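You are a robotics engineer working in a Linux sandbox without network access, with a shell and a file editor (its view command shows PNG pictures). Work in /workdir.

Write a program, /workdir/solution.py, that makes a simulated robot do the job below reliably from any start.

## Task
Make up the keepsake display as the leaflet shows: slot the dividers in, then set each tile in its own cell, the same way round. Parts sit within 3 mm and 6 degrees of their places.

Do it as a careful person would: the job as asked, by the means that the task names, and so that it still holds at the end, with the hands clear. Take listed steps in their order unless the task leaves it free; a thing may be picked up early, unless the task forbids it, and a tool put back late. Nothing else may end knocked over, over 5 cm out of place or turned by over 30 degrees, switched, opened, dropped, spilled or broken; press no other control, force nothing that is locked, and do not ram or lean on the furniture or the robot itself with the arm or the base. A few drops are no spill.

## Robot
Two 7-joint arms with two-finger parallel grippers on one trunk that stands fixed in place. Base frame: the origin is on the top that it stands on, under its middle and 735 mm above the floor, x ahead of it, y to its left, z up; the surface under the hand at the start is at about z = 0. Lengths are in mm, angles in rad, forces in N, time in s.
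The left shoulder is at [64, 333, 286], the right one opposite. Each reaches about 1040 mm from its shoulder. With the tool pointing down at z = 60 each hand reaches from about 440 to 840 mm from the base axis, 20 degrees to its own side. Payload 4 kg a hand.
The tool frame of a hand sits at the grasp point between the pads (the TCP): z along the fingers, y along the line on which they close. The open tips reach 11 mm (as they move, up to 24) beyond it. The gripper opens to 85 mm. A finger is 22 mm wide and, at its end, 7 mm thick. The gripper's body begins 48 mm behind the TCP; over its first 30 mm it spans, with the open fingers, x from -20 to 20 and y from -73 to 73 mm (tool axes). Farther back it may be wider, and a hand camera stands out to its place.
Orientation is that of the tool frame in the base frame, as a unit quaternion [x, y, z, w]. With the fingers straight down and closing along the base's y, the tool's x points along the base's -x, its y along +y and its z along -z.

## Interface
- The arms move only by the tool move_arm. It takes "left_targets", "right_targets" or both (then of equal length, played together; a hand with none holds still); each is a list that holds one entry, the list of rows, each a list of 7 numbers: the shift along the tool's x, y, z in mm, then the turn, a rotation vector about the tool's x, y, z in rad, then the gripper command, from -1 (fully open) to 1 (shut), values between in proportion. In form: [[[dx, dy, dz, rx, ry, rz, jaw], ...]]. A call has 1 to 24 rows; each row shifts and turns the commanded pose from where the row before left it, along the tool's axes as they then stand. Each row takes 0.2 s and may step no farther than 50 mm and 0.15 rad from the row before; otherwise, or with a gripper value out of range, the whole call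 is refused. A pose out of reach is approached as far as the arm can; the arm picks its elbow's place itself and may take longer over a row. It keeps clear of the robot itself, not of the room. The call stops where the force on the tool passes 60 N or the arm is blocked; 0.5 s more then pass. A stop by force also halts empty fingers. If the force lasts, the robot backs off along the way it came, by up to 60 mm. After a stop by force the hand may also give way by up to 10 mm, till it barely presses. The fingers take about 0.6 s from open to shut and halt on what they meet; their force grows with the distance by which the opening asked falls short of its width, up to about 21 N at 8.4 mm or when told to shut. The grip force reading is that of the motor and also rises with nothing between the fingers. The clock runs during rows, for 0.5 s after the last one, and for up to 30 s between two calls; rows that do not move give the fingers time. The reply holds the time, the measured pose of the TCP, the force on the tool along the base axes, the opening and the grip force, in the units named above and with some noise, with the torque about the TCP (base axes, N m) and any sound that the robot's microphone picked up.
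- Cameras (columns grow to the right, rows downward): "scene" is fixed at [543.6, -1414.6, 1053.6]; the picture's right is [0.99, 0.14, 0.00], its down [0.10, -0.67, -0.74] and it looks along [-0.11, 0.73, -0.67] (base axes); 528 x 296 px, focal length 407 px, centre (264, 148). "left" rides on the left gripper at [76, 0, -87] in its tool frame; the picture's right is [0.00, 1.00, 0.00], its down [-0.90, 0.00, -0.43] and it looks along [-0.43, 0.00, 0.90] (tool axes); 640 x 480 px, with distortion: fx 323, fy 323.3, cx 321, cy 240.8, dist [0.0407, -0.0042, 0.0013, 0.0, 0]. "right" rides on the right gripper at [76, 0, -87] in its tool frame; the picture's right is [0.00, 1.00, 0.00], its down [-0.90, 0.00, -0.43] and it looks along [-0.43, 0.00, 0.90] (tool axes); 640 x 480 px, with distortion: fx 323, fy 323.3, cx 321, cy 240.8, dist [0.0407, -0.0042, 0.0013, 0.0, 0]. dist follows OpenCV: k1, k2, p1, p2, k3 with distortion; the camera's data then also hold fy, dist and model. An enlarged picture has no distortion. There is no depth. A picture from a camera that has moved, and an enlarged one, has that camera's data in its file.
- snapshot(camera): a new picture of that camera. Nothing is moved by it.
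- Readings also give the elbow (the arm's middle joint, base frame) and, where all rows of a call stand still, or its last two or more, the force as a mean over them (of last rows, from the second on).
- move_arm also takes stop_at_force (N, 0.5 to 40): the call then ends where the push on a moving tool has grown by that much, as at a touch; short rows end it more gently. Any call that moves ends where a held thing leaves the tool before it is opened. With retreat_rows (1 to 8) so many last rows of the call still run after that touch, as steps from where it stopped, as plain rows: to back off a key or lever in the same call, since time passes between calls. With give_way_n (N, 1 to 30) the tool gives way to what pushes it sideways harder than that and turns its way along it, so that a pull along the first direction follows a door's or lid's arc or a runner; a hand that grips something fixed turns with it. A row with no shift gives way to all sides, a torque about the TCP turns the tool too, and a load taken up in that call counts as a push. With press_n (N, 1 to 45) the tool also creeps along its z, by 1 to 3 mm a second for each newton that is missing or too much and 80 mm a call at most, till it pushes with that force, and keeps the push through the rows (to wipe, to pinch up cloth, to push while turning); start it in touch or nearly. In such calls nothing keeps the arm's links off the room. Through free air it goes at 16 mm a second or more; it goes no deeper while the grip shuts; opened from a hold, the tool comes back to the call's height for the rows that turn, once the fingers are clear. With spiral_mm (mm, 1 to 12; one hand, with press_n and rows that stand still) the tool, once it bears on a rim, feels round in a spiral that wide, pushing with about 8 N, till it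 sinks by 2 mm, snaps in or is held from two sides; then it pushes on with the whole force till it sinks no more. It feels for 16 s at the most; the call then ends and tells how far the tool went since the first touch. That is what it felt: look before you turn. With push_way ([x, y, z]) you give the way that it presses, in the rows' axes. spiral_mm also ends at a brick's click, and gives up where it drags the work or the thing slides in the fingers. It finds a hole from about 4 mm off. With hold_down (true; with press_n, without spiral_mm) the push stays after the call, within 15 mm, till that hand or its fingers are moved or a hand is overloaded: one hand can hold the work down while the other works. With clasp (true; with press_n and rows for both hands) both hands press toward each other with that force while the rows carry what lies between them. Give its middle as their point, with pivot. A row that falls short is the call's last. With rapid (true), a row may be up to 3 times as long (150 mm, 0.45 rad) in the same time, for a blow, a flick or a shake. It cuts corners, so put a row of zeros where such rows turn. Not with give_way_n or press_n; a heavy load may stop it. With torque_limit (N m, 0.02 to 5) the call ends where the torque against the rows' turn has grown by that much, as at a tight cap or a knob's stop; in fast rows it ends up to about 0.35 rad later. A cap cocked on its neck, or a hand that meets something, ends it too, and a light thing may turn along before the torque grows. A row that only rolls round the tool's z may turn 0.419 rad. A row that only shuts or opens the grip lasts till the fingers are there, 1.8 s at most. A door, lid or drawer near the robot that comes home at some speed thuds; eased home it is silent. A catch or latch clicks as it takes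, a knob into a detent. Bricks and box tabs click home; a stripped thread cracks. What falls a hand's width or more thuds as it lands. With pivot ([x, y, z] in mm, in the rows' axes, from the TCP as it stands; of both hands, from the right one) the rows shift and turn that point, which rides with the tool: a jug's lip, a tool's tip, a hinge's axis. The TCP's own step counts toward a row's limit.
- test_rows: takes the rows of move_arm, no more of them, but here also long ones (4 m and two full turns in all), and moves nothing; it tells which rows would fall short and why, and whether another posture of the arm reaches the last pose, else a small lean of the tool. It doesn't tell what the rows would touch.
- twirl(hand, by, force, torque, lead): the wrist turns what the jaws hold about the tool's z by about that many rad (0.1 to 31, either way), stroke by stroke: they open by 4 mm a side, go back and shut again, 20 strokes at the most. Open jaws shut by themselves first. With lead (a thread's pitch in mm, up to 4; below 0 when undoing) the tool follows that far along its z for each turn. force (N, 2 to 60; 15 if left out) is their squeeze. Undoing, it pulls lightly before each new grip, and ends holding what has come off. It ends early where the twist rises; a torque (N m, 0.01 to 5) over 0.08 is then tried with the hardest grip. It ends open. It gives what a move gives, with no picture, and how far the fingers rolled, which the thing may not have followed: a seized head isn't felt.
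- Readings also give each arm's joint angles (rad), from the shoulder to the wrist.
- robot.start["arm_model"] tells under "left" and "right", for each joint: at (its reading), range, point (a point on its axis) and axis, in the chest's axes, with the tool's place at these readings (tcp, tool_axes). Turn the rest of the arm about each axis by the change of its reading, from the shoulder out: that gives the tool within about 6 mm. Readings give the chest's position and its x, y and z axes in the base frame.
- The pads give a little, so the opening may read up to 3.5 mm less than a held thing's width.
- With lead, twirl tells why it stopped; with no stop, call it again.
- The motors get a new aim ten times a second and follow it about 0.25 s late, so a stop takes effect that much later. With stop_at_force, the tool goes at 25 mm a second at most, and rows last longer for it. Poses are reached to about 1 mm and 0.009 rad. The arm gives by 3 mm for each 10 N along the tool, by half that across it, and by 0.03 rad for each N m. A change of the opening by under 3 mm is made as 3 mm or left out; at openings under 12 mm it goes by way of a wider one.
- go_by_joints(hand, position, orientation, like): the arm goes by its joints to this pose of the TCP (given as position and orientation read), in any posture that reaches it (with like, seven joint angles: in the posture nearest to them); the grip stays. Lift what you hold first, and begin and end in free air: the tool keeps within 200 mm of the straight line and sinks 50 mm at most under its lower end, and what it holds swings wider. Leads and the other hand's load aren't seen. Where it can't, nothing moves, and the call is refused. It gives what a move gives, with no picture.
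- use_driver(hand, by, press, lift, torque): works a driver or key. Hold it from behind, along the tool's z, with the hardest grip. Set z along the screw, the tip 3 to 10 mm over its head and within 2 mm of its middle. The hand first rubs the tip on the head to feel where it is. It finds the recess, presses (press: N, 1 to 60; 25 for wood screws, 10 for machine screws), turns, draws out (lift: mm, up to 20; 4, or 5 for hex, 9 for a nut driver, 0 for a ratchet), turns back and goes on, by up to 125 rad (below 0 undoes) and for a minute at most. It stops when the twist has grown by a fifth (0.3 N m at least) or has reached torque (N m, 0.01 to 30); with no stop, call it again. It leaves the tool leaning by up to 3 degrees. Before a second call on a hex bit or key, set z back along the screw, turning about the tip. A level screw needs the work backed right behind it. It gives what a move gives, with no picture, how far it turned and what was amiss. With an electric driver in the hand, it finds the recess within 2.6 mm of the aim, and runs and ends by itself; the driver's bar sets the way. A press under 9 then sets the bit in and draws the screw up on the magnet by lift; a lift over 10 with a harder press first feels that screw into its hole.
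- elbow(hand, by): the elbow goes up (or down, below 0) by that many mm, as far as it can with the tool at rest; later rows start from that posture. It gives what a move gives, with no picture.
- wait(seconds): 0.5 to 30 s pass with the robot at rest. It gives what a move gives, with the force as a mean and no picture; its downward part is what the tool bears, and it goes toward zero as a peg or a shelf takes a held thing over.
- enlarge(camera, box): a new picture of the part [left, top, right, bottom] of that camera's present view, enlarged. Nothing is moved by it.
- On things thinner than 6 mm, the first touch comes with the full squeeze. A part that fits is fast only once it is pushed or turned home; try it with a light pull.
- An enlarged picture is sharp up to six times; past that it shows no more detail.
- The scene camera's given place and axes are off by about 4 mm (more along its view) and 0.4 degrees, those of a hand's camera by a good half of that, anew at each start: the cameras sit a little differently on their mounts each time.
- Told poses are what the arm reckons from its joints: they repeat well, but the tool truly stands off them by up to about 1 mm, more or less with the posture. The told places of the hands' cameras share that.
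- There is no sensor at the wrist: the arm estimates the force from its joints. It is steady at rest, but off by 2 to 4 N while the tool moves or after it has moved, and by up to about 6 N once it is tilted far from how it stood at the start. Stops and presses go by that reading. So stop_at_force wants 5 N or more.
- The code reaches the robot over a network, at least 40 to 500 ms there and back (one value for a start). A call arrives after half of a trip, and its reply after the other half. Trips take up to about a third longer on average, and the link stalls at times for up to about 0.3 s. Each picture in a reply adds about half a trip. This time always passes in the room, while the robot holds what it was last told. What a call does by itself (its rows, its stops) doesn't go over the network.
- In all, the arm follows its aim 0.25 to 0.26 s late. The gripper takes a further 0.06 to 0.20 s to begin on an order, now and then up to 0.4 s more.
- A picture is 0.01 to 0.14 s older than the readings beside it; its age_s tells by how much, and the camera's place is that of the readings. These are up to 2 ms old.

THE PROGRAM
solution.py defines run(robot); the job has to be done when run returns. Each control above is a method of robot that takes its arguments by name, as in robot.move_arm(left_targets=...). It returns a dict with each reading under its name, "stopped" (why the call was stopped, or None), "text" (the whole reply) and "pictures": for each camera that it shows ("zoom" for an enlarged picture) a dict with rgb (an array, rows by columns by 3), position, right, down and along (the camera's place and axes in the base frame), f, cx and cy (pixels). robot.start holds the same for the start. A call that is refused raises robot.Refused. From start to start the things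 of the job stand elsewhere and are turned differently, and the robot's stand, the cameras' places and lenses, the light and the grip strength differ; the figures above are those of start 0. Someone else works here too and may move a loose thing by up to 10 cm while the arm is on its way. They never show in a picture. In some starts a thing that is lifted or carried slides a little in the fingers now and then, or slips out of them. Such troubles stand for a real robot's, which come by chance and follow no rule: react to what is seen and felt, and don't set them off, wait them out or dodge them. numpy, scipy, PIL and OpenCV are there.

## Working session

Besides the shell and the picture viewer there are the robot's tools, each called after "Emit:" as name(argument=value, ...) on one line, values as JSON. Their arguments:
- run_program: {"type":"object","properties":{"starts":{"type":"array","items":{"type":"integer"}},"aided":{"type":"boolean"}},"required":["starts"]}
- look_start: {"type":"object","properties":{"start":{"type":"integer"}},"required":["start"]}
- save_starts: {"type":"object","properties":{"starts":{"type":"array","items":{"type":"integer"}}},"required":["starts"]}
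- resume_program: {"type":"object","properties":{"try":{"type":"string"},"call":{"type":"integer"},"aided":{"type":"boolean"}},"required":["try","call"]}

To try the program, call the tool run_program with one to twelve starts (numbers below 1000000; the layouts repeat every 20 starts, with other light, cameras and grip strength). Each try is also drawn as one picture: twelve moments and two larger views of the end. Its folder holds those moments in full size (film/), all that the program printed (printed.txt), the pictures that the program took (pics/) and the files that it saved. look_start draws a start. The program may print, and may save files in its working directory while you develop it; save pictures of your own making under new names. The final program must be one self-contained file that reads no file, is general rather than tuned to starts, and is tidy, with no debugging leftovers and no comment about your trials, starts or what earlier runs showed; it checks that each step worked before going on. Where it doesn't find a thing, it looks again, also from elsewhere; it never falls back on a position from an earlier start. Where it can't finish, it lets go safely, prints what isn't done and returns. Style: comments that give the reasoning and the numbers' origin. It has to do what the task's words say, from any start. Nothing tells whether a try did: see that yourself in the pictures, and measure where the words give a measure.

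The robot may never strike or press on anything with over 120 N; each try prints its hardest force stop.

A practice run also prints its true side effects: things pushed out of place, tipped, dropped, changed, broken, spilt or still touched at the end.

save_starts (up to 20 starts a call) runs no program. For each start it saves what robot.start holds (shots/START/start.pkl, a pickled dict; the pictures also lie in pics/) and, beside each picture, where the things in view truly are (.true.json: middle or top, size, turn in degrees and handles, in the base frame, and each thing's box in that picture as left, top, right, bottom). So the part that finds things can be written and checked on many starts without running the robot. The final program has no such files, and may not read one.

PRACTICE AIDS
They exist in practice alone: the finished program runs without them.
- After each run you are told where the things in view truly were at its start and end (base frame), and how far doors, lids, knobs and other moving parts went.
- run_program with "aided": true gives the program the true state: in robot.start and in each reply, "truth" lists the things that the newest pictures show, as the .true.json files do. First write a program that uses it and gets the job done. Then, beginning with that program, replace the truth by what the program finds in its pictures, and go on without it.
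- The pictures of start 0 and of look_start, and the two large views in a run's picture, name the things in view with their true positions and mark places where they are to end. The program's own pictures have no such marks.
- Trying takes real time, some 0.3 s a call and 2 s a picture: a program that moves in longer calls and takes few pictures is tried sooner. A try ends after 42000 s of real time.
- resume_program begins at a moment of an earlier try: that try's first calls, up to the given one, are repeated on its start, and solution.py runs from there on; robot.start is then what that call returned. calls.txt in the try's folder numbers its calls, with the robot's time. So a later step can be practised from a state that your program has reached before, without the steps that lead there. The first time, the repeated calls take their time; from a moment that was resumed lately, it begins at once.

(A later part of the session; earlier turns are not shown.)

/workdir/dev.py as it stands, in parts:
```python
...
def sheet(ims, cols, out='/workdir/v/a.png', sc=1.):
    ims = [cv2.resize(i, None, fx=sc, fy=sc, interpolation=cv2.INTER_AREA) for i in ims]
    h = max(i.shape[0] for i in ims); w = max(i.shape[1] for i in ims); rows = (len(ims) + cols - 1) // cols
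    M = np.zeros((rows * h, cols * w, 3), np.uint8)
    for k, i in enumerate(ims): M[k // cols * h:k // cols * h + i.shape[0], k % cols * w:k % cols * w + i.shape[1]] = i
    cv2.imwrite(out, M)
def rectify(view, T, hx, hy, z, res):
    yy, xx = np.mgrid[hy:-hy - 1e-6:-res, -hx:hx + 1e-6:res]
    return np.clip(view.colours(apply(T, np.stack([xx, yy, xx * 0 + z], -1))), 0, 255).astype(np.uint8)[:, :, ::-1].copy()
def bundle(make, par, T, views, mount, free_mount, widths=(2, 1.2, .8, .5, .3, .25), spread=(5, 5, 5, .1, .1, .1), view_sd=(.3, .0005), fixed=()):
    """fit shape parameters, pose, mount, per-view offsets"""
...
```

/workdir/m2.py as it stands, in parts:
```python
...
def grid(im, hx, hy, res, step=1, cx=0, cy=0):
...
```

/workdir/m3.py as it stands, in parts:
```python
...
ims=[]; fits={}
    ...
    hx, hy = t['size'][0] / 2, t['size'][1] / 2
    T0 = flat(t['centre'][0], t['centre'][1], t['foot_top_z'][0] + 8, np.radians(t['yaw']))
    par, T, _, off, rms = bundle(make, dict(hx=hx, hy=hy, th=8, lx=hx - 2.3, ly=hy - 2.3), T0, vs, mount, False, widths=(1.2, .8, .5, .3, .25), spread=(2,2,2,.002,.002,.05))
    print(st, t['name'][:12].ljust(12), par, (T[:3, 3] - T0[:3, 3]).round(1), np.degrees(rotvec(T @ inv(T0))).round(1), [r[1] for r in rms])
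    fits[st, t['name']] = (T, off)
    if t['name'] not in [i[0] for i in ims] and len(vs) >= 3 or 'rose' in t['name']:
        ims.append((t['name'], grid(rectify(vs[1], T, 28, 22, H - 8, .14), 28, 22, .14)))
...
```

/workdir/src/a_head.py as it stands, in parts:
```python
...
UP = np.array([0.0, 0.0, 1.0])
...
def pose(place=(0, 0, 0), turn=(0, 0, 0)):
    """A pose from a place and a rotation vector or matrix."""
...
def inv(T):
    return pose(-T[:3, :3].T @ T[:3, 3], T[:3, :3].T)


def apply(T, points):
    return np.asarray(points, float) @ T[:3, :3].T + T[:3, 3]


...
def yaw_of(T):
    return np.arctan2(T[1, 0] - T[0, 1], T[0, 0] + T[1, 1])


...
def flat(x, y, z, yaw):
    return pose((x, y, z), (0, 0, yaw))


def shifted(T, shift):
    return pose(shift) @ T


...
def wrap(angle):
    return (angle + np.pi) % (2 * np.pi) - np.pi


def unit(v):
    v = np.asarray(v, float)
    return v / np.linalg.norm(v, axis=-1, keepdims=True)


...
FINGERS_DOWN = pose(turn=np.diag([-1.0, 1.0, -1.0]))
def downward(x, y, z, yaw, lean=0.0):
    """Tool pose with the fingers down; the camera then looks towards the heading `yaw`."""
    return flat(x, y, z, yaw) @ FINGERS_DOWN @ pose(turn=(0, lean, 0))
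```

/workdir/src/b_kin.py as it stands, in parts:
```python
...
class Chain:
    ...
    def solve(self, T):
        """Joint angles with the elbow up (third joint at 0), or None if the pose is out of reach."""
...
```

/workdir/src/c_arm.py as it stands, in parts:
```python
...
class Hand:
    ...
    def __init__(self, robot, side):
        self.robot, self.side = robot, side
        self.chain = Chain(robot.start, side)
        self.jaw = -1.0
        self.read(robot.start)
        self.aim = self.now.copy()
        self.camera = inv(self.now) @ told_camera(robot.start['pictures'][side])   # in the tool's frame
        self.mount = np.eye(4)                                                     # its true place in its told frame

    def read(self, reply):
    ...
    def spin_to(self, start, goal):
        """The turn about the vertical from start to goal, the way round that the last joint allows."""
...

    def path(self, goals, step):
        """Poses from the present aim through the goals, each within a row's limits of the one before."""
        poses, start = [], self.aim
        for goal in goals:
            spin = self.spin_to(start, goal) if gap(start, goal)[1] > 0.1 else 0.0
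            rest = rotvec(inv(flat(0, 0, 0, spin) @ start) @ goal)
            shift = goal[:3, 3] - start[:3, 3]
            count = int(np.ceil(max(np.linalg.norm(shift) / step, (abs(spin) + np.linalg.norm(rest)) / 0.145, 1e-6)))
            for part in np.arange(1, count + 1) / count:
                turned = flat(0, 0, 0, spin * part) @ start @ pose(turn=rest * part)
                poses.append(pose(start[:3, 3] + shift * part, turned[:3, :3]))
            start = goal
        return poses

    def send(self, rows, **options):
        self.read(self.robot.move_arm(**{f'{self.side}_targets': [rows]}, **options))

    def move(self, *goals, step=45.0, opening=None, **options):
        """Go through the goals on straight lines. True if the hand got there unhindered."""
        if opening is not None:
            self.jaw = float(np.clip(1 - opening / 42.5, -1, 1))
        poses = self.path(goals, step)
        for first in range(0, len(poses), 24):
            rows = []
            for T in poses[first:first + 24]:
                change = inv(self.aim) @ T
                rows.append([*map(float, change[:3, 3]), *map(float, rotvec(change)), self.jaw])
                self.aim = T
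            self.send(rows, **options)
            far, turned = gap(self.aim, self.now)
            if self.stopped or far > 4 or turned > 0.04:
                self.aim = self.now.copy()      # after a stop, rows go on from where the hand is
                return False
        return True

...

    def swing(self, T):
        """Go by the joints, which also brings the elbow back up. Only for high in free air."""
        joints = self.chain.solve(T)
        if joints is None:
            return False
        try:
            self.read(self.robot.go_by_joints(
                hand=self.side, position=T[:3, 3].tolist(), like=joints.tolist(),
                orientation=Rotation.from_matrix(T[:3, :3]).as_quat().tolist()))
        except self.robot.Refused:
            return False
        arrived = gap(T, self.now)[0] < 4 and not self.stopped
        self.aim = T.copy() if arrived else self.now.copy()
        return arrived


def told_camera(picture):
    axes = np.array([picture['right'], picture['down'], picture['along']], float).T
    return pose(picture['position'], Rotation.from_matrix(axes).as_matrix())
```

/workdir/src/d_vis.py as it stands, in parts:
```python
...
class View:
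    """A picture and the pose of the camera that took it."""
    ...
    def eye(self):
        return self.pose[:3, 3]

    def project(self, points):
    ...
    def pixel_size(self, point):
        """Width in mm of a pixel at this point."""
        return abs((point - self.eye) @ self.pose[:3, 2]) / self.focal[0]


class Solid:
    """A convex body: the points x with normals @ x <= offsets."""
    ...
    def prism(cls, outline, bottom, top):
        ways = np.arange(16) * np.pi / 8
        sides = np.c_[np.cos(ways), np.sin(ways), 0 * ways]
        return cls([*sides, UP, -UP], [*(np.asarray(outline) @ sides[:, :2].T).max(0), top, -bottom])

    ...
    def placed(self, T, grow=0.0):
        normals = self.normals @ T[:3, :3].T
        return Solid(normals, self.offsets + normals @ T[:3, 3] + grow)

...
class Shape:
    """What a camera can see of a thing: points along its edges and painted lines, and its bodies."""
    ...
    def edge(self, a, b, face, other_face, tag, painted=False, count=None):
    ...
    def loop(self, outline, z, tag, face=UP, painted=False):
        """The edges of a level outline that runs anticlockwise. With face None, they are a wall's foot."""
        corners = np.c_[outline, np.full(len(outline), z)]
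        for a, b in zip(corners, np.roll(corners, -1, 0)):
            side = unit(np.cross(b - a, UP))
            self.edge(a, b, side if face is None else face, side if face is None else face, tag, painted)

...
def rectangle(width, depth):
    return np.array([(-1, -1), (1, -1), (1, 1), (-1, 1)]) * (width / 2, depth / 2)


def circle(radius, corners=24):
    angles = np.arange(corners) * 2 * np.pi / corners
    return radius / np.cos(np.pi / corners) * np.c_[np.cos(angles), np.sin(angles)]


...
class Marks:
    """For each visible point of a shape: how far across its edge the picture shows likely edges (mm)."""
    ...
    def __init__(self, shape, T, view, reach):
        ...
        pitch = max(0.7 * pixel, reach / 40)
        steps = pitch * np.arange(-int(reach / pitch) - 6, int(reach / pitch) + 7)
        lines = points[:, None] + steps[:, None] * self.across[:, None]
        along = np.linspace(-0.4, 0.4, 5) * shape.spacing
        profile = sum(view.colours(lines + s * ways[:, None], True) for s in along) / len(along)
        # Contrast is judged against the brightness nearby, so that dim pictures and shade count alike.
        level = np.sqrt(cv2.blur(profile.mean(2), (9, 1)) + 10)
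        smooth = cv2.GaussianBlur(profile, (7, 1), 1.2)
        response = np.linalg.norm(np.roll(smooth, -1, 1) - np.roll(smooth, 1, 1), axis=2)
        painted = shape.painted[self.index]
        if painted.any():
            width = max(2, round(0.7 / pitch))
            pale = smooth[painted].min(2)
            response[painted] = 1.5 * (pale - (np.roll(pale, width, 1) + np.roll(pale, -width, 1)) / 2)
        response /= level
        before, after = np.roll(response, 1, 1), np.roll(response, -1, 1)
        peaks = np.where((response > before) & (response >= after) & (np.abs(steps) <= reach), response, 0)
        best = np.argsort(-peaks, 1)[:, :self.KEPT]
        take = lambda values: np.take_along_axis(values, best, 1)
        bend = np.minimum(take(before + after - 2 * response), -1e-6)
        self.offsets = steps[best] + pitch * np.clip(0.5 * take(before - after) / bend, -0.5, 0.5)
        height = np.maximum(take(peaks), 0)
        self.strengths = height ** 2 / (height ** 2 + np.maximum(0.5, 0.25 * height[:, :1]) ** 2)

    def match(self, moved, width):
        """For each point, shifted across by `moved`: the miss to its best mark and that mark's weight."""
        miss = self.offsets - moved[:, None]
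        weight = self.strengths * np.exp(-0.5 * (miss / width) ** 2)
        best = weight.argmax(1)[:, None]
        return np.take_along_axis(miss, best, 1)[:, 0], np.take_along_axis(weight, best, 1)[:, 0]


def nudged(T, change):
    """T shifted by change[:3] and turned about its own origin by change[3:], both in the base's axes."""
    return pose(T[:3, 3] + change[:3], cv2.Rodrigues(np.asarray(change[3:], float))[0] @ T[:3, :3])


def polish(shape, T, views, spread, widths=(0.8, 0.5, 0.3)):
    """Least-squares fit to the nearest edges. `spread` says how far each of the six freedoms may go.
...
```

View /workdir/v/a.png

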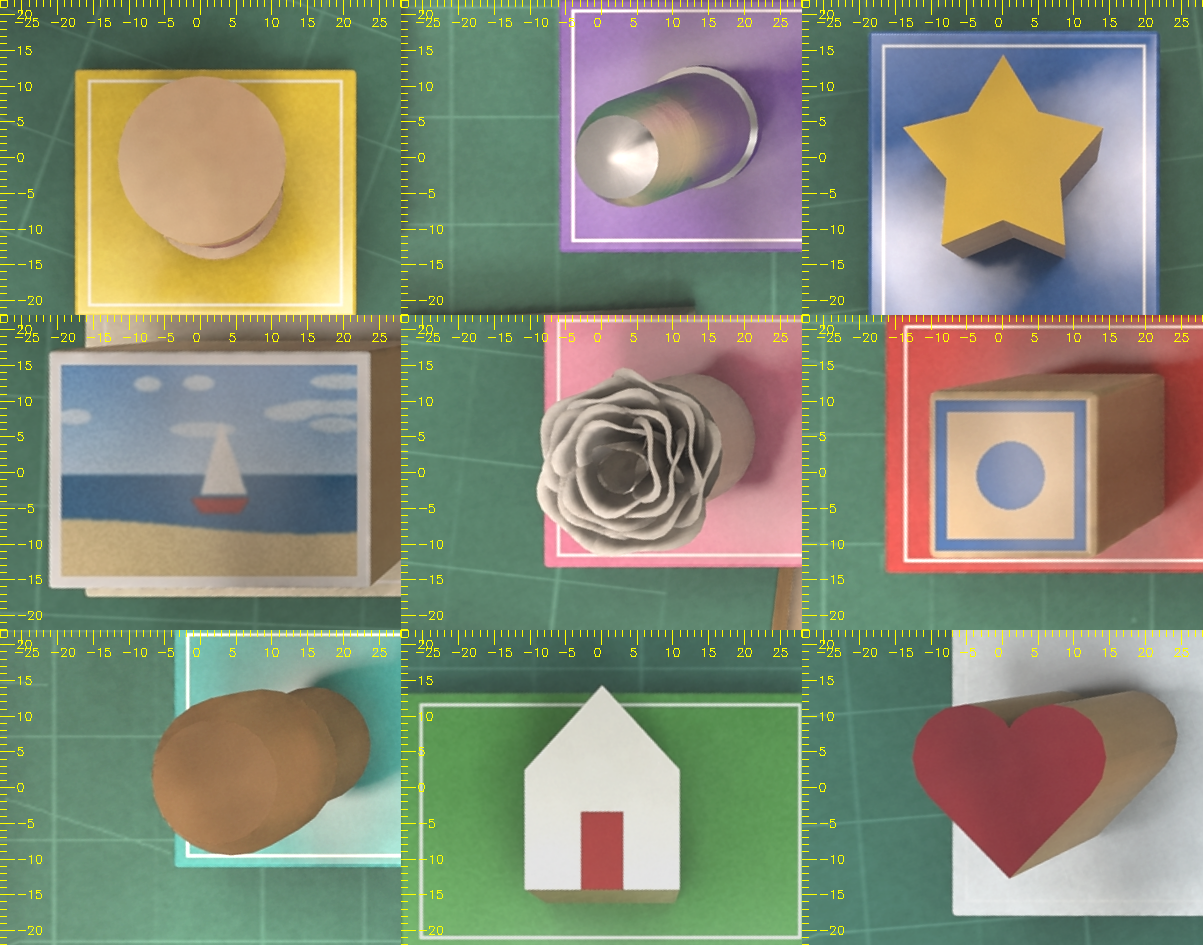

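```bash
cd /workdir; python3 - <<'EOF'
s=open('src/d_vis.py').read()
s=s.replace("""        response = np.linalg.norm(np.roll(smooth, -1, 1) - np.roll(smooth, 1, 1), axis=2)
        painted = shape.painted[self.index]
        if painted.any():
            width = max(2, round(0.7 / pitch))
""","""        width = max(2, round(0.7 / pitch))
        plain = cv2.morphologyEx(smooth, cv2.MORPH_OPEN, np.ones((1, 2 * width + 1), np.uint8))   # less thin pale lines
        response = np.linalg.norm(np.roll(plain, -1, 1) - np.roll(plain, 1, 1), axis=2)
        painted = shape.painted[self.index]
        if painted.any():
""")
open('src/d_vis.py','w').write(s)
s=open('m3.py').read()
s=s.replace("[0] + 8,","[0] + 10,").replace("th=8, lx=hx - 2.3, ly=hy - 2.3","th=10, lx=hx*.9, ly=hy*.9").replace("H - 7","H - 9")
s=s[:s.index("    if t['name'] not in")]+'''
    if t['name'] not in [i[0] for i in ims] and len(vs) >= 3:
        nm = t['name']
        if any(k in nm for k in ('star', 'photo', 'house', 'heart', 'block')):
            ims.append((nm, grid(rectify(vs[0], T, 25, 20, H - 10, .125), 25, 20, .125)))
        else:
            v = min(vs, key=lambda v: unit(v.eye - T[:3, 3])[2]); e = apply(inv(T), v.eye); print('  elev', np.degrees(np.arcsin(unit(e - [0, 0, 15])[2])))
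            ims.append((nm, grid(rectify(v, T @ flat(0, 0, 15, np.arctan2(e[1], e[0]) + np.pi / 2) @ pose(turn=(np.pi / 2, 0, 0)), 25, 30, 0, .125), 25, 30, .125, 1, 0, 15)))
ims.sort(key=lambda i: i[1].shape[0])
pickle.dump(fits, open('fits.pkl', 'wb'))
sheet([i[1] for i in ims[:5]], 3); sheet([i[1] for i in ims[5:]], 4, '/workdir/v/b.png')
'''
open('m3.py','w').write(s)
EOF
python3 m3.py | cut -c1-110
```

```text
10 cotton reel  {'hx': 24.99, 'hy': 22.05, 'th': 9.28, 'lx': 22.33, 'ly': 19.85} [-0.7  0.1  0.5] [ 0.  0. -0.
  elev 58.55410917197829
10 thimble tile {'hx': 24.81, 'hy': 21.93, 'th': 9.91, 'lx': 22.34, 'ly': 19.83} [0.  0.3 0.6] [-0.   0.   0.2
  elev 59.00787373569556
10 wooden star  {'hx': 24.92, 'hy': 26.98, 'th': 9.91, 'lx': 22.38, 'ly': 24.38} [-0.4  0.2  0.4] [-0.   0.  -
10 holiday phot {'hx': 35.93, 'hy': 27.01, 'th': 9.26, 'lx': 32.31, 'ly': 24.3} [-0.2  0.3  0.4] [0.  0.  0.7]
10 paper rose t {'hx': 24.98, 'hy': 22.07, 'th': 9.56, 'lx': 22.4, 'ly': 19.9} [-0.8 -0.3 -0. ] [ 0.  0. -0.] 
  elev 58.83069581766481
10 toy block ti {'hx': 35.69, 'hy': 21.91, 'th': 10.28, 'lx': 32.3, 'ly': 19.83} [-0.5  0.1  0.6] [0.  0.  0.2
10 party cork t {'hx': 24.82, 'hy': 21.99, 'th': 10.12, 'lx': 22.36, 'ly': 19.85} [-0.3 -0.3  0.5] [-0.   0.  
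  elev 58.94843308392538
2 cotton reel  {'hx': 24.95, 'hy': 22.01, 'th': 9.72, 'lx': 22.37, 'ly': 19.88} [ 0.4 -0.   0.1] [-0.  -0.   0
2 wooden house {'hx': 35.92, 'hy': 22.05, 'th': 10.32, 'lx': 32.48, 'ly': 19.94} [ 0.7  0.1 -0.2] [-0. -0.  0.
2 thimble tile {'hx': 24.96, 'hy': 21.92, 'th': 9.55, 'lx': 22.31, 'ly': 19.85} [0.6 0.  0.4] [ 0.  -0.1  0.4]
2 wooden star  {'hx': 24.88, 'hy': 26.98, 'th': 10.04, 'lx': 22.39, 'ly': 24.39} [0.1 0.7 0.2] [-0. -0.  0.] [
2 holiday phot {'hx': 36.0, 'hy': 27.05, 'th': 9.44, 'lx': 32.35, 'ly': 24.36} [ 0.2  0.7 -0.2] [ 0.  -0.  -0.
2 wooden heart {'hx': 25.01, 'hy': 27.0, 'th': 8.95, 'lx': 22.5, 'ly': 24.3} [0.5 0.7 0.2] [ 0.  -0.   0.3] [0
2 toy block ti {'hx': 35.82, 'hy': 21.96, 'th': 10.16, 'lx': 32.38, 'ly': 19.9} [ 0.9 -0.   0.2] [ 0.  -0.  -0
2 party cork t {'hx': 24.75, 'hy': 21.72, 'th': 10.42, 'lx': 22.34, 'ly': 19.89} [ 0.5 -0.1  0.5] [ 0.  -0.   
```

View /workdir/v/a.png

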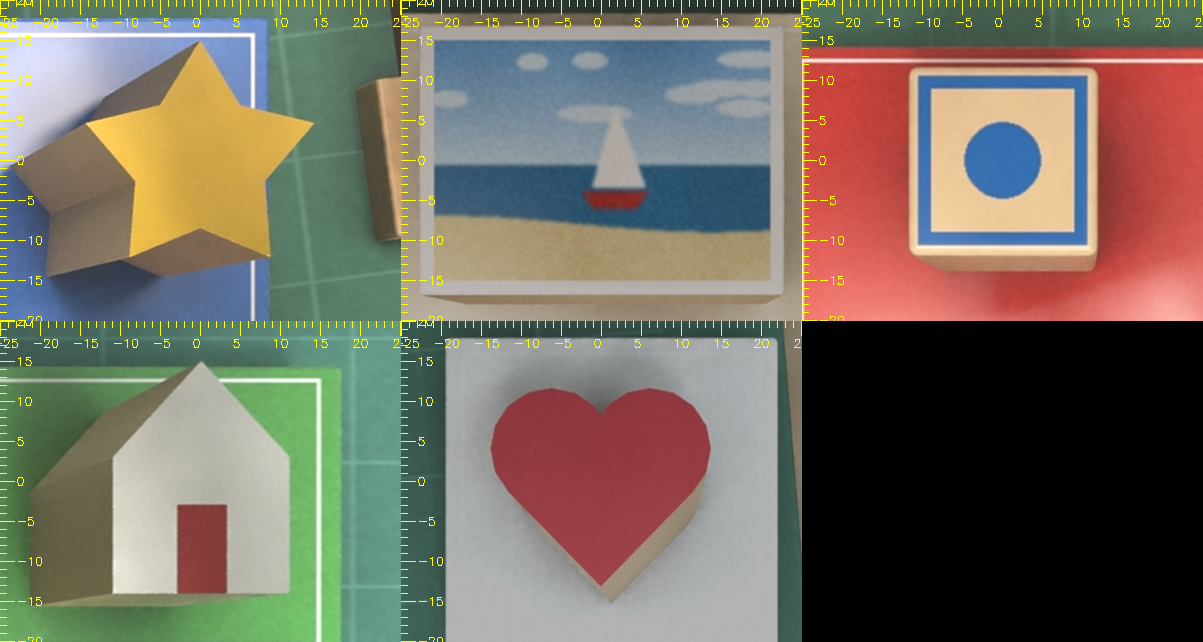

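View /workdir/v/b.png

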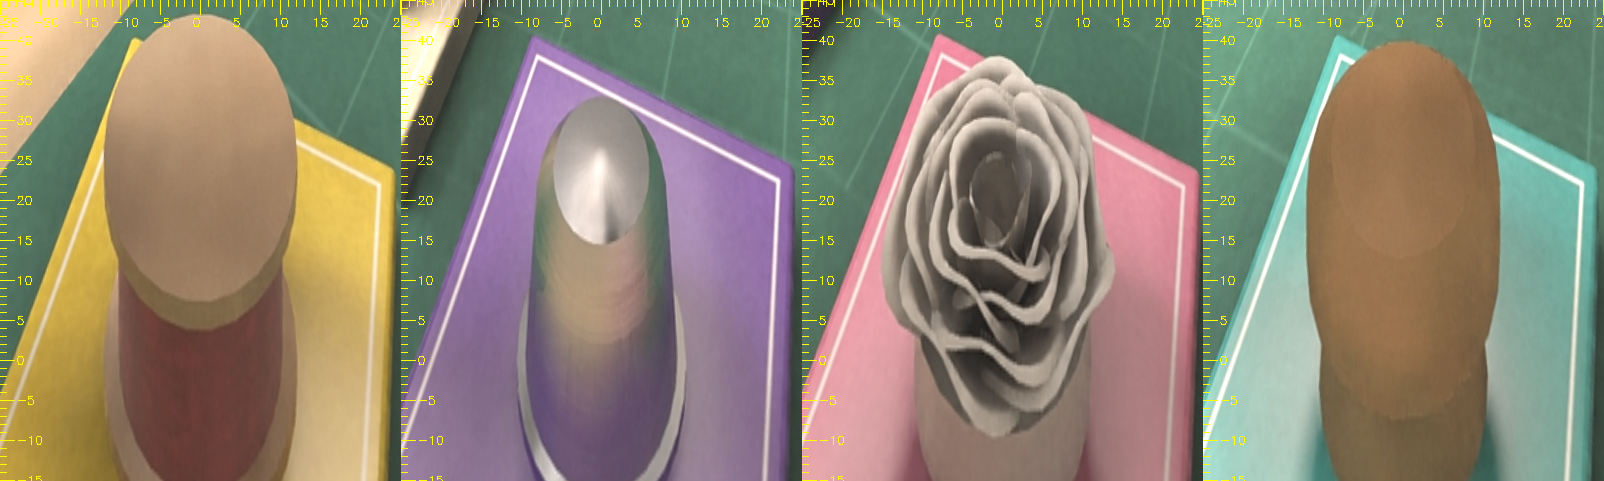

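```bash
cd /workdir
cat > m4.py <<'EOF'
exec(open('dev.py').read())
M = pickle.load(open('mounts.pkl', 'rb')); mount = M[10][0]
P='runs/005_start10/pics/'
S, truth = pickle.load(open(f'runs/006_start10/data.pkl', 'rb'))
cam = np.mean([inv(d['tool']) @ told_camera(d['pic']) for d in S if d['side']=='right'], 0); print(cam)
ims=[]
def tip(w): return 24.3 - 57.15 * (1 - np.sqrt(1 - ((w / 2 - 5) / 57.15) ** 2))
for n,w in (('000_right',85.3),('039_right',42.1),('042_right',29.9),('048_right',8.3)):
    p=json.load(open(P+n+'.json')); p['rgb']=cv2.imread(P+n+'.png')[:,:,::-1]
    v=View(p,mount); tool=v.told@inv(cam)
    im=np.clip((v.image[:,:,::-1]/255)**.55*255,0,255).astype(np.uint8).copy()
    im=cv2.resize(im,None,fx=2,fy=2,interpolation=cv2.INTER_CUBIC)
    for s in (-1,1):
      for lo,hi,col in (((-11,w/2,tip(w)-37),(11,w/2+7,tip(w)),(0,255,0)),((-14,w/2+3,tip(w)-70),(14,w/2+24,tip(w)-24),(0,0,255)))[:2 if s>0 else 1]:
        C=np.array([[(lo,hi)[(k>>i)&1][i] for i in range(3)] for k in range(8)],float)*[1,s,1]
        px=(v.project(apply(tool,C))*2+.5).round().astype(int)
        for a in range(8):
            for i in range(3):
                if not a>>i&1: cv2.line(im,tuple(map(int,px[a])),tuple(map(int,px[a|1<<i])),col,1)
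    ims.append(im[480:960,240:1040] if w<80 else im[480:960,480:1280])
sheet(ims,2,sc=.9)
EOF
python3 m4.py
```

```text
[[  0.001  -0.902  -0.431  74.95 ]
 [  1.      0.001   0.     -0.483]
 [ -0.     -0.431   0.902 -86.856]
 [  0.      0.      0.      1.   ]]
```

View /workdir/v/a.png

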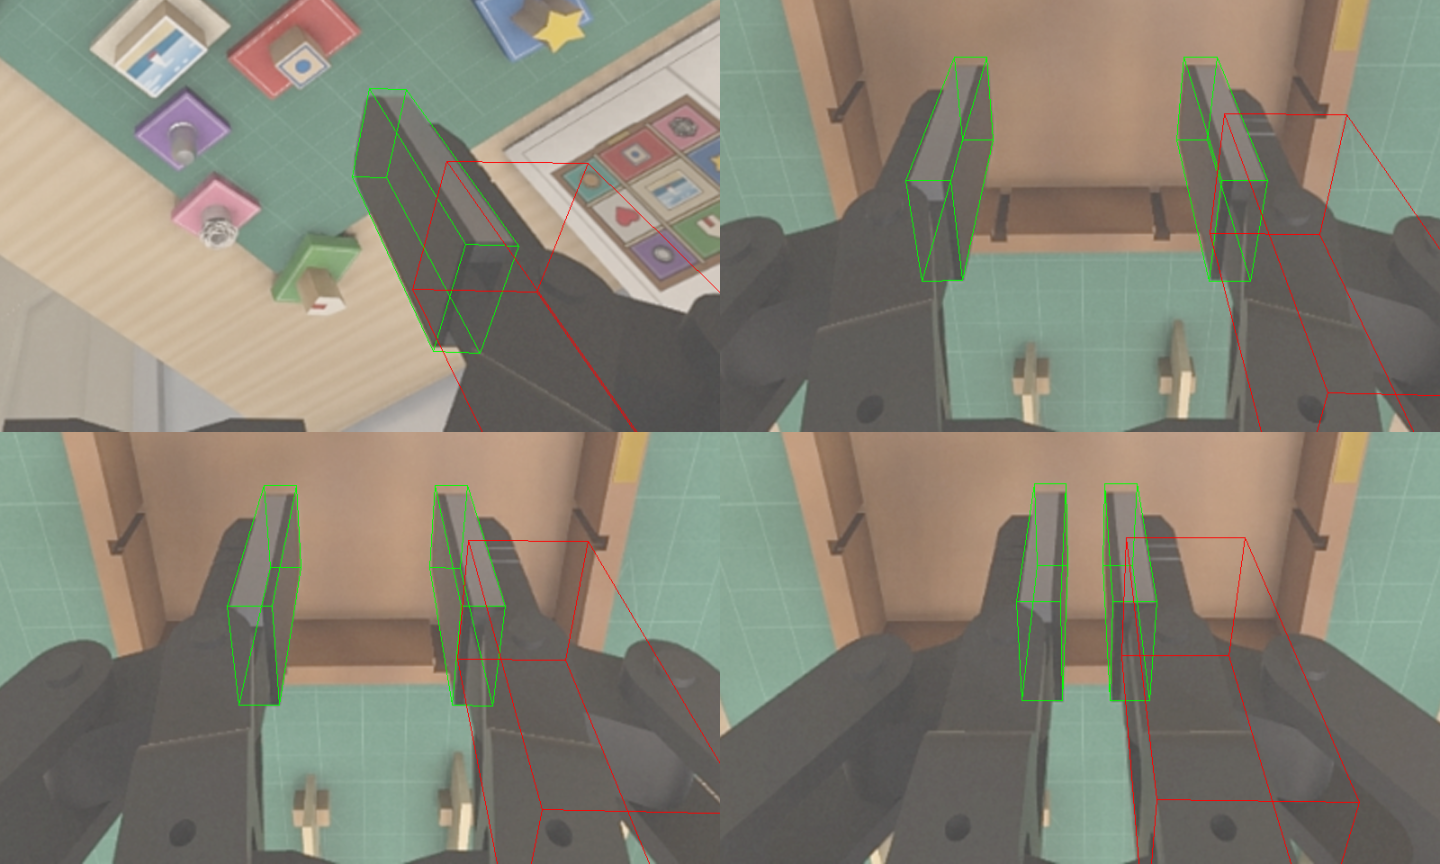

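```bash
cd /workdir; python3 - <<'EOF'
import pickle,numpy as np
d=pickle.load(open('shots/11/start.pkl','rb'));p=d['pictures']['scene']
for px in ((526,202),(400,135),(200,17),(21,66)):
    r=p['along']+p['right']*(px[0]-p['cx'])/p['f']+p['down']*(px[1]-p['cy'])/p['f'];X=p['position']-r*p['position'][2]/r[2]
    print(X.round(), 'u,v', ((X[0]-385)-(X[1]+301))*.7071, ((X[0]-385)+(X[1]+301))*.7071)
EOF
cat >> src/d_vis.py <<'EOF'


DRAWS = np.random.default_rng(0).standard_normal((6, 300, 6))


def search(shape, T, views, spread, reach):
    """The pose near T whose edges agree best with the pictures, by ever narrower random draws."""
    marks = [Marks(shape, T, view, reach) for view in views]
    lever = np.vstack([m.by_thing for m in marks]).astype(np.float32)
    if len(lever) < 8:
        return T, 0.0
    offsets = np.vstack([m.offsets for m in marks]).astype(np.float32)
    strengths = np.vstack([m.strengths for m in marks]).astype(np.float32)
    least = max(0.5, views[0].pixel_size(T[:3, 3]))
    mean, root = np.zeros(6), np.diag(spread)
    for draws, width in zip(DRAWS, np.geomspace(max(reach / 4, least), least, len(DRAWS))):
        changes = np.vstack([mean, mean + draws @ root.T])
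        miss = (offsets - (changes.astype(np.float32) @ lever.T)[:, :, None]) / np.float32(width)
        score = (strengths / (1 + miss * miss)).max(2).mean(1) - 0.004 * ((changes / spread) ** 2).sum(1)
        best = changes[np.argsort(-score)[:25]]
        mean = best[:10].mean(0)
        root = np.linalg.cholesky(1.5 * np.cov(best.T) + np.diag(np.square(spread)) * 0.004)
    return nudged(T, mean), score.max()


def fit(shape, T, views, spread, reach):
    T, _ = search(shape, T, views, spread, reach)
    return polish(shape, T, views, spread)


def freedom(shift, rise, tilt, turn):
    return np.array([shift, shift, rise, tilt, tilt, turn], float)


def fit_with_mount(shape, T, views, mount, spread):
    """Fit a thing at rest and the camera's true seat on the hand to views from several sides."""
    # The cameras sit off by some 2.5 mm and 0.25 degrees; the arm adds about 0.3 mm to each view.
    size = 12 + 3 * len(views)
    prior = np.r_[spread, [3] * 3, [0.005] * 3, [0.3] * (size - 12)] ** -2.0
    total = np.zeros(size)
    for width in (2.0, 1.2, 0.8, 0.5, 0.3):
        found = []
        for i, view in enumerate(views):
            view.pose = shifted(view.told @ mount, total[12 + 3 * i:15 + 3 * i])
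            m = Marks(shape, T, view, 3 * width + 0.5)
            J = np.zeros((len(m.index), size))
            J[:, :6] = m.by_thing
            J[:, 6:12] = m.by_camera @ np.kron(np.eye(2), view.pose[:3, :3])
            J[:, 12 + 3 * i:15 + 3 * i] = m.by_camera[:, :3]
            found.append((m, J))
        change = np.zeros(size)
        for _ in range(5):
            A, b, shares = np.diag(prior), -prior * (total + change), []
            for m, J in found:
                miss, weight = m.match(J @ change, width)
                A += (J.T * weight) @ J / width ** 2
                b += (J.T * weight) @ miss / width ** 2
                shares.append(weight.sum() / (len(weight) + 5))
            change += np.linalg.solve(A, b)
        T, mount, total = nudged(T, change[:6]), mount @ pose(change[6:9], change[9:12]), total + change
    return T, mount, min(shares)
EOF
cat > src/e_kit.py <<'EOF'


# ---------------------------------------------------------------- the kit
# All sizes are those of the parts themselves, taken off close pictures of them (mm).

FRAME_HALF, INSIDE_HALF = np.array([102.0, 87.0]), np.array([93.0, 78.0])
FRAME_HEIGHT, FRAME_DEPTH, MAT_HEIGHT = 29.0, 24.0, 9.0
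SLOT_X, SLOT_Y = 39.0, 30.0     # the slots' distances from the middle; the dividers' notches match them
PLATE = 10.0                    # thickness of a tile's plate
X_AXIS, Y_AXIS = np.eye(3)[:2]
RIM, FOOT, LINE, TOP, STEM = range(5)   # tags of edges


def spans(half, gaps, clear):
    """The stretches of -half..half that keep `clear` away from each of the gaps."""
    ends = [-half, *[g + s * clear for g in sorted(gaps) for s in (-1, 1)], half]
    return list(zip(ends[::2], ends[1::2]))


def frame_shape():
    """Origin in the middle of the rim's top, x along the long side, the name plate towards -y."""
    shape = Shape(4.0)
    for side in (-1, 1):
        for out, along, slot, i in ((X_AXIS, Y_AXIS, SLOT_Y, 0), (Y_AXIS, X_AXIS, SLOT_X, 1)):
            stretches = spans(INSIDE_HALF[1 - i] - 2, (-slot, slot), 5)
            if i == 1 and side < 0:
                stretches = [stretches[0], stretches[2]]    # the name plate lies between these
            for a, b in stretches:
                # The pale rim looks 0.2 mm broader than it is beside the dark inner wall.
                for distance in (FRAME_HALF[i] - 0.1, INSIDE_HALF[i] - 0.2):
                    shape.edge(side * distance * out + a * along, side * distance * out + b * along, UP, UP, RIM)
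    return shape


def frame_walls():
    return [Solid.box((*low, -FRAME_HEIGHT), (*high, 0)).placed(flat(0, 0, 0, yaw)) for yaw in (0, np.pi)
            for low, high in (((INSIDE_HALF[0], -FRAME_HALF[1]), FRAME_HALF),
                              ((-FRAME_HALF[0], INSIDE_HALF[1]), FRAME_HALF))]


class Divider:
    """Origin in the middle of the top edge, x along it. It is the same from either end."""

    THICK, HEIGHT = 4.0, 24.0
    turns = (0.0, np.pi)

    def __init__(self, name, length, notch, notched_on_top, seat):
        self.name, self.seat, self.length = name, seat, length
        self.pose = None
        self.depth = self.HEIGHT                                    # from the origin down to the underside
        self.grips = [(np.pi / 2, self.THICK, 0.0)]
        self.tip_height = -14.0                                     # the pads cover 14 of the 24 mm
        half, t, h = length / 2, self.THICK / 2, self.HEIGHT
        self.solids = [Solid.box((-half, -t, -h), (half, t, 0))]
        self.corners = np.array([(x, y, z) for x in (-half, half) for y in (-t, t) for z in (-h, 0)])
        shape = self.shape = Shape(3.0)
        notches = (-notch, notch)
        mouth, floor = (0, -12.2) if notched_on_top else (-h, -11.8)
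        for side in (-1, 1):
            y, face = side * t, side * Y_AXIS
            for a, b in spans(half - 1, notches if notched_on_top else (), 4.5):
                shape.edge((a, y, 0), (b, y, 0), UP, face, RIM)
            for a, b in spans(half - 1, () if notched_on_top else notches, 4.5):
                shape.edge((a, y, -h), (b, y, -h), -UP, face, FOOT)
            for end in (-1, 1):
                shape.edge((end * half, y, -1), (end * half, y, 1 - h), face, end * X_AXIS, STEM, count=10)
            for x in notches:
                for wall in (-2.25, 2.25):
                    shape.edge((x + wall, y, mouth + np.sign(floor - mouth) * 4), (x + wall, y, floor),
                               face, face, STEM, count=3)
        for end in (-1, 1):
            # The ends are short, yet they alone fix the divider's place along itself: so, several points.
            shape.edge((end * half, -0.6, 0), (end * half, 0.6, 0), UP, end * X_AXIS, TOP, count=5)
            for x in notches if notched_on_top else ():
                shape.edge((x + end * 3.7, -0.6, 0), (x + end * 3.7, 0.6, 0), UP, UP, TOP, count=2)


class Tile:
    """Origin in the middle of the plate's top, y towards the head of its keepsake."""

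    def __init__(self, name, size, outline, height, grips, upright):
        self.name, self.size, self.outline, self.height = name, np.array(size, float), np.array(outline, float), height
        self.pose = self.seat = None
        self.turns = (0.0,) if upright else (0.0, np.pi)
        self.depth = PLATE
        self.grips = grips      # heading of the jaws' line, the keepsake's width along it, and its middle
        self.tip_height = height - 16.0
        plate = rectangle(*size)
        self.solids = [Solid.box((*plate[0], -PLATE), (*plate[2], 0)), Solid.prism(outline, 0, height)]
        self.corners = np.vstack([np.c_[plate, [z] * 4] for z in (-PLATE, 0)]
                                 + [np.c_[outline, [height] * len(outline)]])
        self.shape = Shape(2.5)
        self.shape.loop(plate, 0, RIM)
        self.shape.loop(plate, -PLATE, FOOT, face=None)
        self.shape.bodies.append((self.solids[1].placed(np.eye(4), 0.7), [RIM, FOOT, LINE]))

    def lined(self):
        self.shape.loop(rectangle(*self.size * 0.9 + (-0.2, 0.15)), 0, LINE, painted=True)
        return self

    def topped(self, outline, height=None):
        self.shape.loop(np.array(outline, float), height or self.height, TOP)
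        return self


def all_round(width):
    return [(heading, width, 0.0) for heading in np.arange(8) * np.pi / 8]


def make_kit():
    """The dividers and tiles in the leaflet's order, each with its seat in the frame's axes."""
    dividers = [Divider('long divider', 192, SLOT_X, True, flat(0, y, 0, 0)) for y in (SLOT_Y, -SLOT_Y)]
    dividers += [Divider('short divider', 162, SLOT_Y, False, flat(x, 0, 0, np.pi / 2)) for x in (-SLOT_X, SLOT_X)]

    points = np.pi / 2 + np.arange(10) * np.pi / 5
    star = np.c_[np.cos(points), np.sin(points)] * np.tile([15.0, 8.4], 5)[:, None]
    house = [(-11, -14), (11, -14), (11, 3), (0, 15), (-11, 3)]
    lobe = [(11.5, -1.3), (13.3, 1.7), (13.7, 4.3), (13.2, 7), (11.5, 9.6), (9, 11.2), (6.2, 11.6), (3.5, 11)]
    heart = [(0, -13), *lobe, (0, 8.5), *[(-x, y) for x, y in lobe[::-1]]]
    across, along = 0.0, np.pi / 2
    rows = [
        [Tile('cotton reel', (50, 44), circle(12), 28, all_round(24), False).lined().topped(circle(12)),
         Tile('house', (72, 44), house, 24, [(across, 22, 0), (along, 29, 0.5)], True).lined().topped(house),
         Tile('thimble', (50, 44), circle(9.5), 26, all_round(18), False).lined()],
        # A star is held by one point against the two opposite ones, a heart by its point against its lobes.
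        [Tile('star', (50, 54), star, 24, [(a, 27.1, 1.4) for a in points[::2]], True).lined().topped(star),
         Tile('photo', (72, 54), rectangle(46, 34), 24, [(along, 34, 0), (across, 46, 0)], True)
         .topped(rectangle(42, 30)).topped(rectangle(45.5, 33.6)),
         Tile('heart', (50, 54), heart, 24, [(along, 24.6, -0.7), (across, 27.4, 0)], True).topped(heart)],
        [Tile('rose', (50, 44), circle(14), 23, all_round(26), False).lined(),
         Tile('toy block', (72, 44), rectangle(24, 24), 24, [(across, 24, 0), (along, 24, 0)], False).lined()
         .topped(rectangle(18, 18)).topped(circle(4.8, 12)),
         Tile('cork', (50, 44), circle(12), 29, all_round(24), False).lined()]]
    # Each cell is 2 mm larger than its tile, and the dividers between them are 4 mm thick.
    for row, y in zip(rows, (55, 0, -55)):
        for tile, x in zip(row, (-67, 0, 67)):
            tile.seat = flat(x, y, PLATE - FRAME_DEPTH, 0)
    return dividers, [tile for row in rows for tile in row]


def tip_reach(opening):
    """How far the finger tips stand beyond the TCP. They swing on links of 57 mm: 11 mm open, 24 mm shut."""
    return 23.6 - 57.0 + np.sqrt(57.0 ** 2 - (opening / 2 - 6.5) ** 2)


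def finger_solids(opening):
    """Pads, the links behind them and the knuckles, in the tool's frame."""
    inner, tip = opening / 2, tip_reach(opening)
    one = [Solid.box((-11, inner, tip - 38), (11, inner + 7.5, tip)),
           Solid.box((-8, inner + 4, tip - 50), (8, inner + 15, tip - 16)),
           Solid.box((-14, inner + 1, tip - 80), (14, inner + 24, tip - 36)),
           Solid.box((-20, min(inner, 20), -90), (20, 78, tip - 52))]
    return [s.placed(flat(0, 0, 0, yaw)) for s in one for yaw in (0, np.pi)] + [Solid.box((-38, -45, -300), (22, 45, -46))]
EOF
python3 - <<'EOF'
s=open('/workdir/src/c_arm.py').read()
a=s.index("    def path(self"); b=s.index("    def send(self")
s=s[:a]+'''    def path(self, goals, step):
        """Poses from the present aim through the goals, each within a row's limits of the one before.

        The tool goes round the shoulder, and its lean changes apart from its spin, so that
        the wrist stays in reach on the way if it is in reach at both ends.
        """
        poses, start = [], self.aim
        for goal in goals:
            first, last = self.polar(start), self.polar(goal)
            change = last - first
            change[1], change[3] = wrap(change[1]), wrap(change[3])
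            if abs(change[3]) > 0.1:
                change[3] += 2 * np.pi * round((self.spin_to(start, goal) - change[3]) / (2 * np.pi))
            length = np.linalg.norm([change[0], change[1] * max(first[0], last[0]), change[2]])
            turn = np.hypot(change[3], np.linalg.norm(change[4:]))
            count = int(np.ceil(max(length / step, turn / 0.14, 1e-6)))
            for part in np.arange(1, count + 1) / count:
                radius, bearing, z, yaw, *lean = first + part * change
                x, y = self.chain.shoulder[:2] + radius * np.array([np.cos(bearing), np.sin(bearing)])
                poses.append(pose((x, y, z), (*lean, 0)) @ downward(0, 0, 0, yaw))
            start = goal
        return poses

    def polar(self, T):
        """A pose as radius, bearing and height round the shoulder, spin, and lean about the base's x and y."""
        x, y = T[:2, 3] - self.chain.shoulder[:2]
        axis = np.cross(-UP, T[:3, 2])
        lean = axis / np.sinc(np.arccos(np.clip(-T[2, 2], -1, 1)) / np.pi)
        yaw = yaw_of(pose(turn=-lean) @ T @ FINGERS_DOWN)
        return np.array([np.hypot(x, y), np.arctan2(y, x), T[2, 3], yaw, lean[0], lean[1]])

'''+s[b:]
s=s.replace('"""Go through the goals on straight lines. True','"""Go through the goals. True')
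s=s.replace('''    def swing(self, T):''','''    def picture(self, points=None, margin=15.0):
        """A view from this hand's camera: the whole of it, or enlarged round the given points."""
        if points is None:
            shot = self.robot.snapshot(camera=self.side)['pictures'][self.side]
        else:
            local = apply(inv(self.now @ self.camera @ self.mount), points)
            depth = np.maximum(local[:, 2:], 20)
            pixels = local[:, :2] / depth * self.lens['f'] + (self.lens['cx'], self.lens['cy'])
            size = np.array(self.lens['rgb'].shape[1::-1])
            pad = margin * self.lens['f'] / depth
            low, high = np.clip((pixels - pad).min(0), 0, size), np.clip((pixels + pad).max(0), 0, size)
            half = size / 2 * np.clip(((high - low) / size).max(), 1 / 5, 1)
            middle = np.clip((low + high) / 2, half, size - half)
            box = [int(round(v)) for v in (*(middle - half), *(middle + half))]
            shot = self.robot.enlarge(camera=self.side, box=box)['pictures']['zoom']
        view = View(shot, self.mount)
        # The camera's axes are told more finely than the tool's quaternion, so they refine the reading.
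        self.now = view.told @ inv(self.camera)
        view.blockers = [s.placed(self.now, 1.2) for s in finger_solids(self.opening)]
        return view

    def swing(self, T):''')
s=s.replace("""        self.camera = inv(self.now) @ told_camera(robot.start['pictures'][side])   # in the tool's frame
        self.mount = np.eye(4)                                                     # its true place in its told frame
""","""        self.lens = robot.start['pictures'][side]
        self.camera = inv(self.now) @ told_camera(self.lens)    # as told, in the tool's frame
        self.mount = np.eye(4)                                  # its true seat, in its told frame
""")
open('/workdir/src/c_arm.py','w').write(s)
EOF
cat > m5.py <<'EOF'
exec(open('dev.py').read())
import collections
for st in range(6):
    d = pickle.load(open(f'shots/{st}/start.pkl', 'rb'))
    for side in ('left','right'):
        T = pose(d[side+'_position'], Rotation.from_quat(d[side+'_orientation']).as_matrix())
        C = inv(T) @ told_camera(d['pictures'][side]); p=d['pictures'][side]
        print(st, side, C[:3,3], C[:3,2], p['f'], p['cx'], p['cy'], p.get('dist'), p['rgb'].shape)
EOF
python3 m5.py
```

```text
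[1054. -418.    0.] u,v 555.905984609141 390.3436200814053
[ 771. -171.    0.] u,v 181.13954518204844 364.90955205053837
[-45. 643.   0.] u,v -971.0831063191634 363.39937336530033
[-633.  111.    0.] u,v -1010.7596261496499 -428.76802794997053
0 left [ 75.3   0.1 -87.6] [-0.43   0.001  0.903] 323.0 321.0 240.8 [ 0.041 -0.004  0.001  0.     0.   ] (480, 640, 3)
0 right [ 74.8    -0.674 -86.999] [-0.431  0.002  0.902] 323.0 321.0 240.8 [ 0.041 -0.004  0.001  0.     0.   ] (480, 640, 3)
1 left [ 75.4   0.4 -87.8] [-0.429 -0.     0.903] 323.0 321.0 240.8 [ 0.041 -0.004  0.001  0.     0.   ] (480, 640, 3)
1 right [ 75.   -0.6 -86.7] [-0.429 -0.     0.903] 323.0 321.0 240.8 [ 0.041 -0.004  0.001  0.     0.   ] (480, 640, 3)
2 left [ 75.2   0.1 -88. ] [-0.432 -0.     0.902] 323.0 321.0 240.8 [ 0.041 -0.004  0.001  0.     0.   ] (480, 640, 3)
2 right [ 74.8  -0.9 -87.2] [-0.432  0.001  0.902] 323.0 321.0 240.8 [ 0.041 -0.004  0.001  0.     0.   ] (480, 640, 3)
3 left [ 75.248  -0.027 -88.102] [-0.43   0.002  0.903] 323.0 321.0 240.8 [ 0.041 -0.004  0.001  0.     0.   ] (480, 640, 3)
3 right [ 74.526  -0.3   -87.149] [-0.43   0.002  0.903] 323.0 321.0 240.8 [ 0.041 -0.004  0.001  0.     0.   ] (480, 640, 3)
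4 left [ 75.2   0.  -87.8] [-0.431  0.001  0.903] 323.0 321.0 240.8 [ 0.041 -0.004  0.001  0.     0.   ] (480, 640, 3)
4 right [ 74.726  -0.8   -87.05 ] [-0.43  -0.     0.903] 323.0 321.0 240.8 [ 0.041 -0.004  0.001  0.     0.   ] (480, 640, 3)
5 left [ 75.276   0.    -87.95 ] [-0.43   0.001  0.903] 323.0 321.0 240.8 [ 0.041 -0.004  0.001  0.     0.   ] (480, 640, 3)
5 right [ 75.073  -0.676 -87.051] [-0.43  -0.     0.903] 323.0 321.0 240.8 [ 0.041 -0.004  0.001  0.     0.   ] (480, 640, 3)
```

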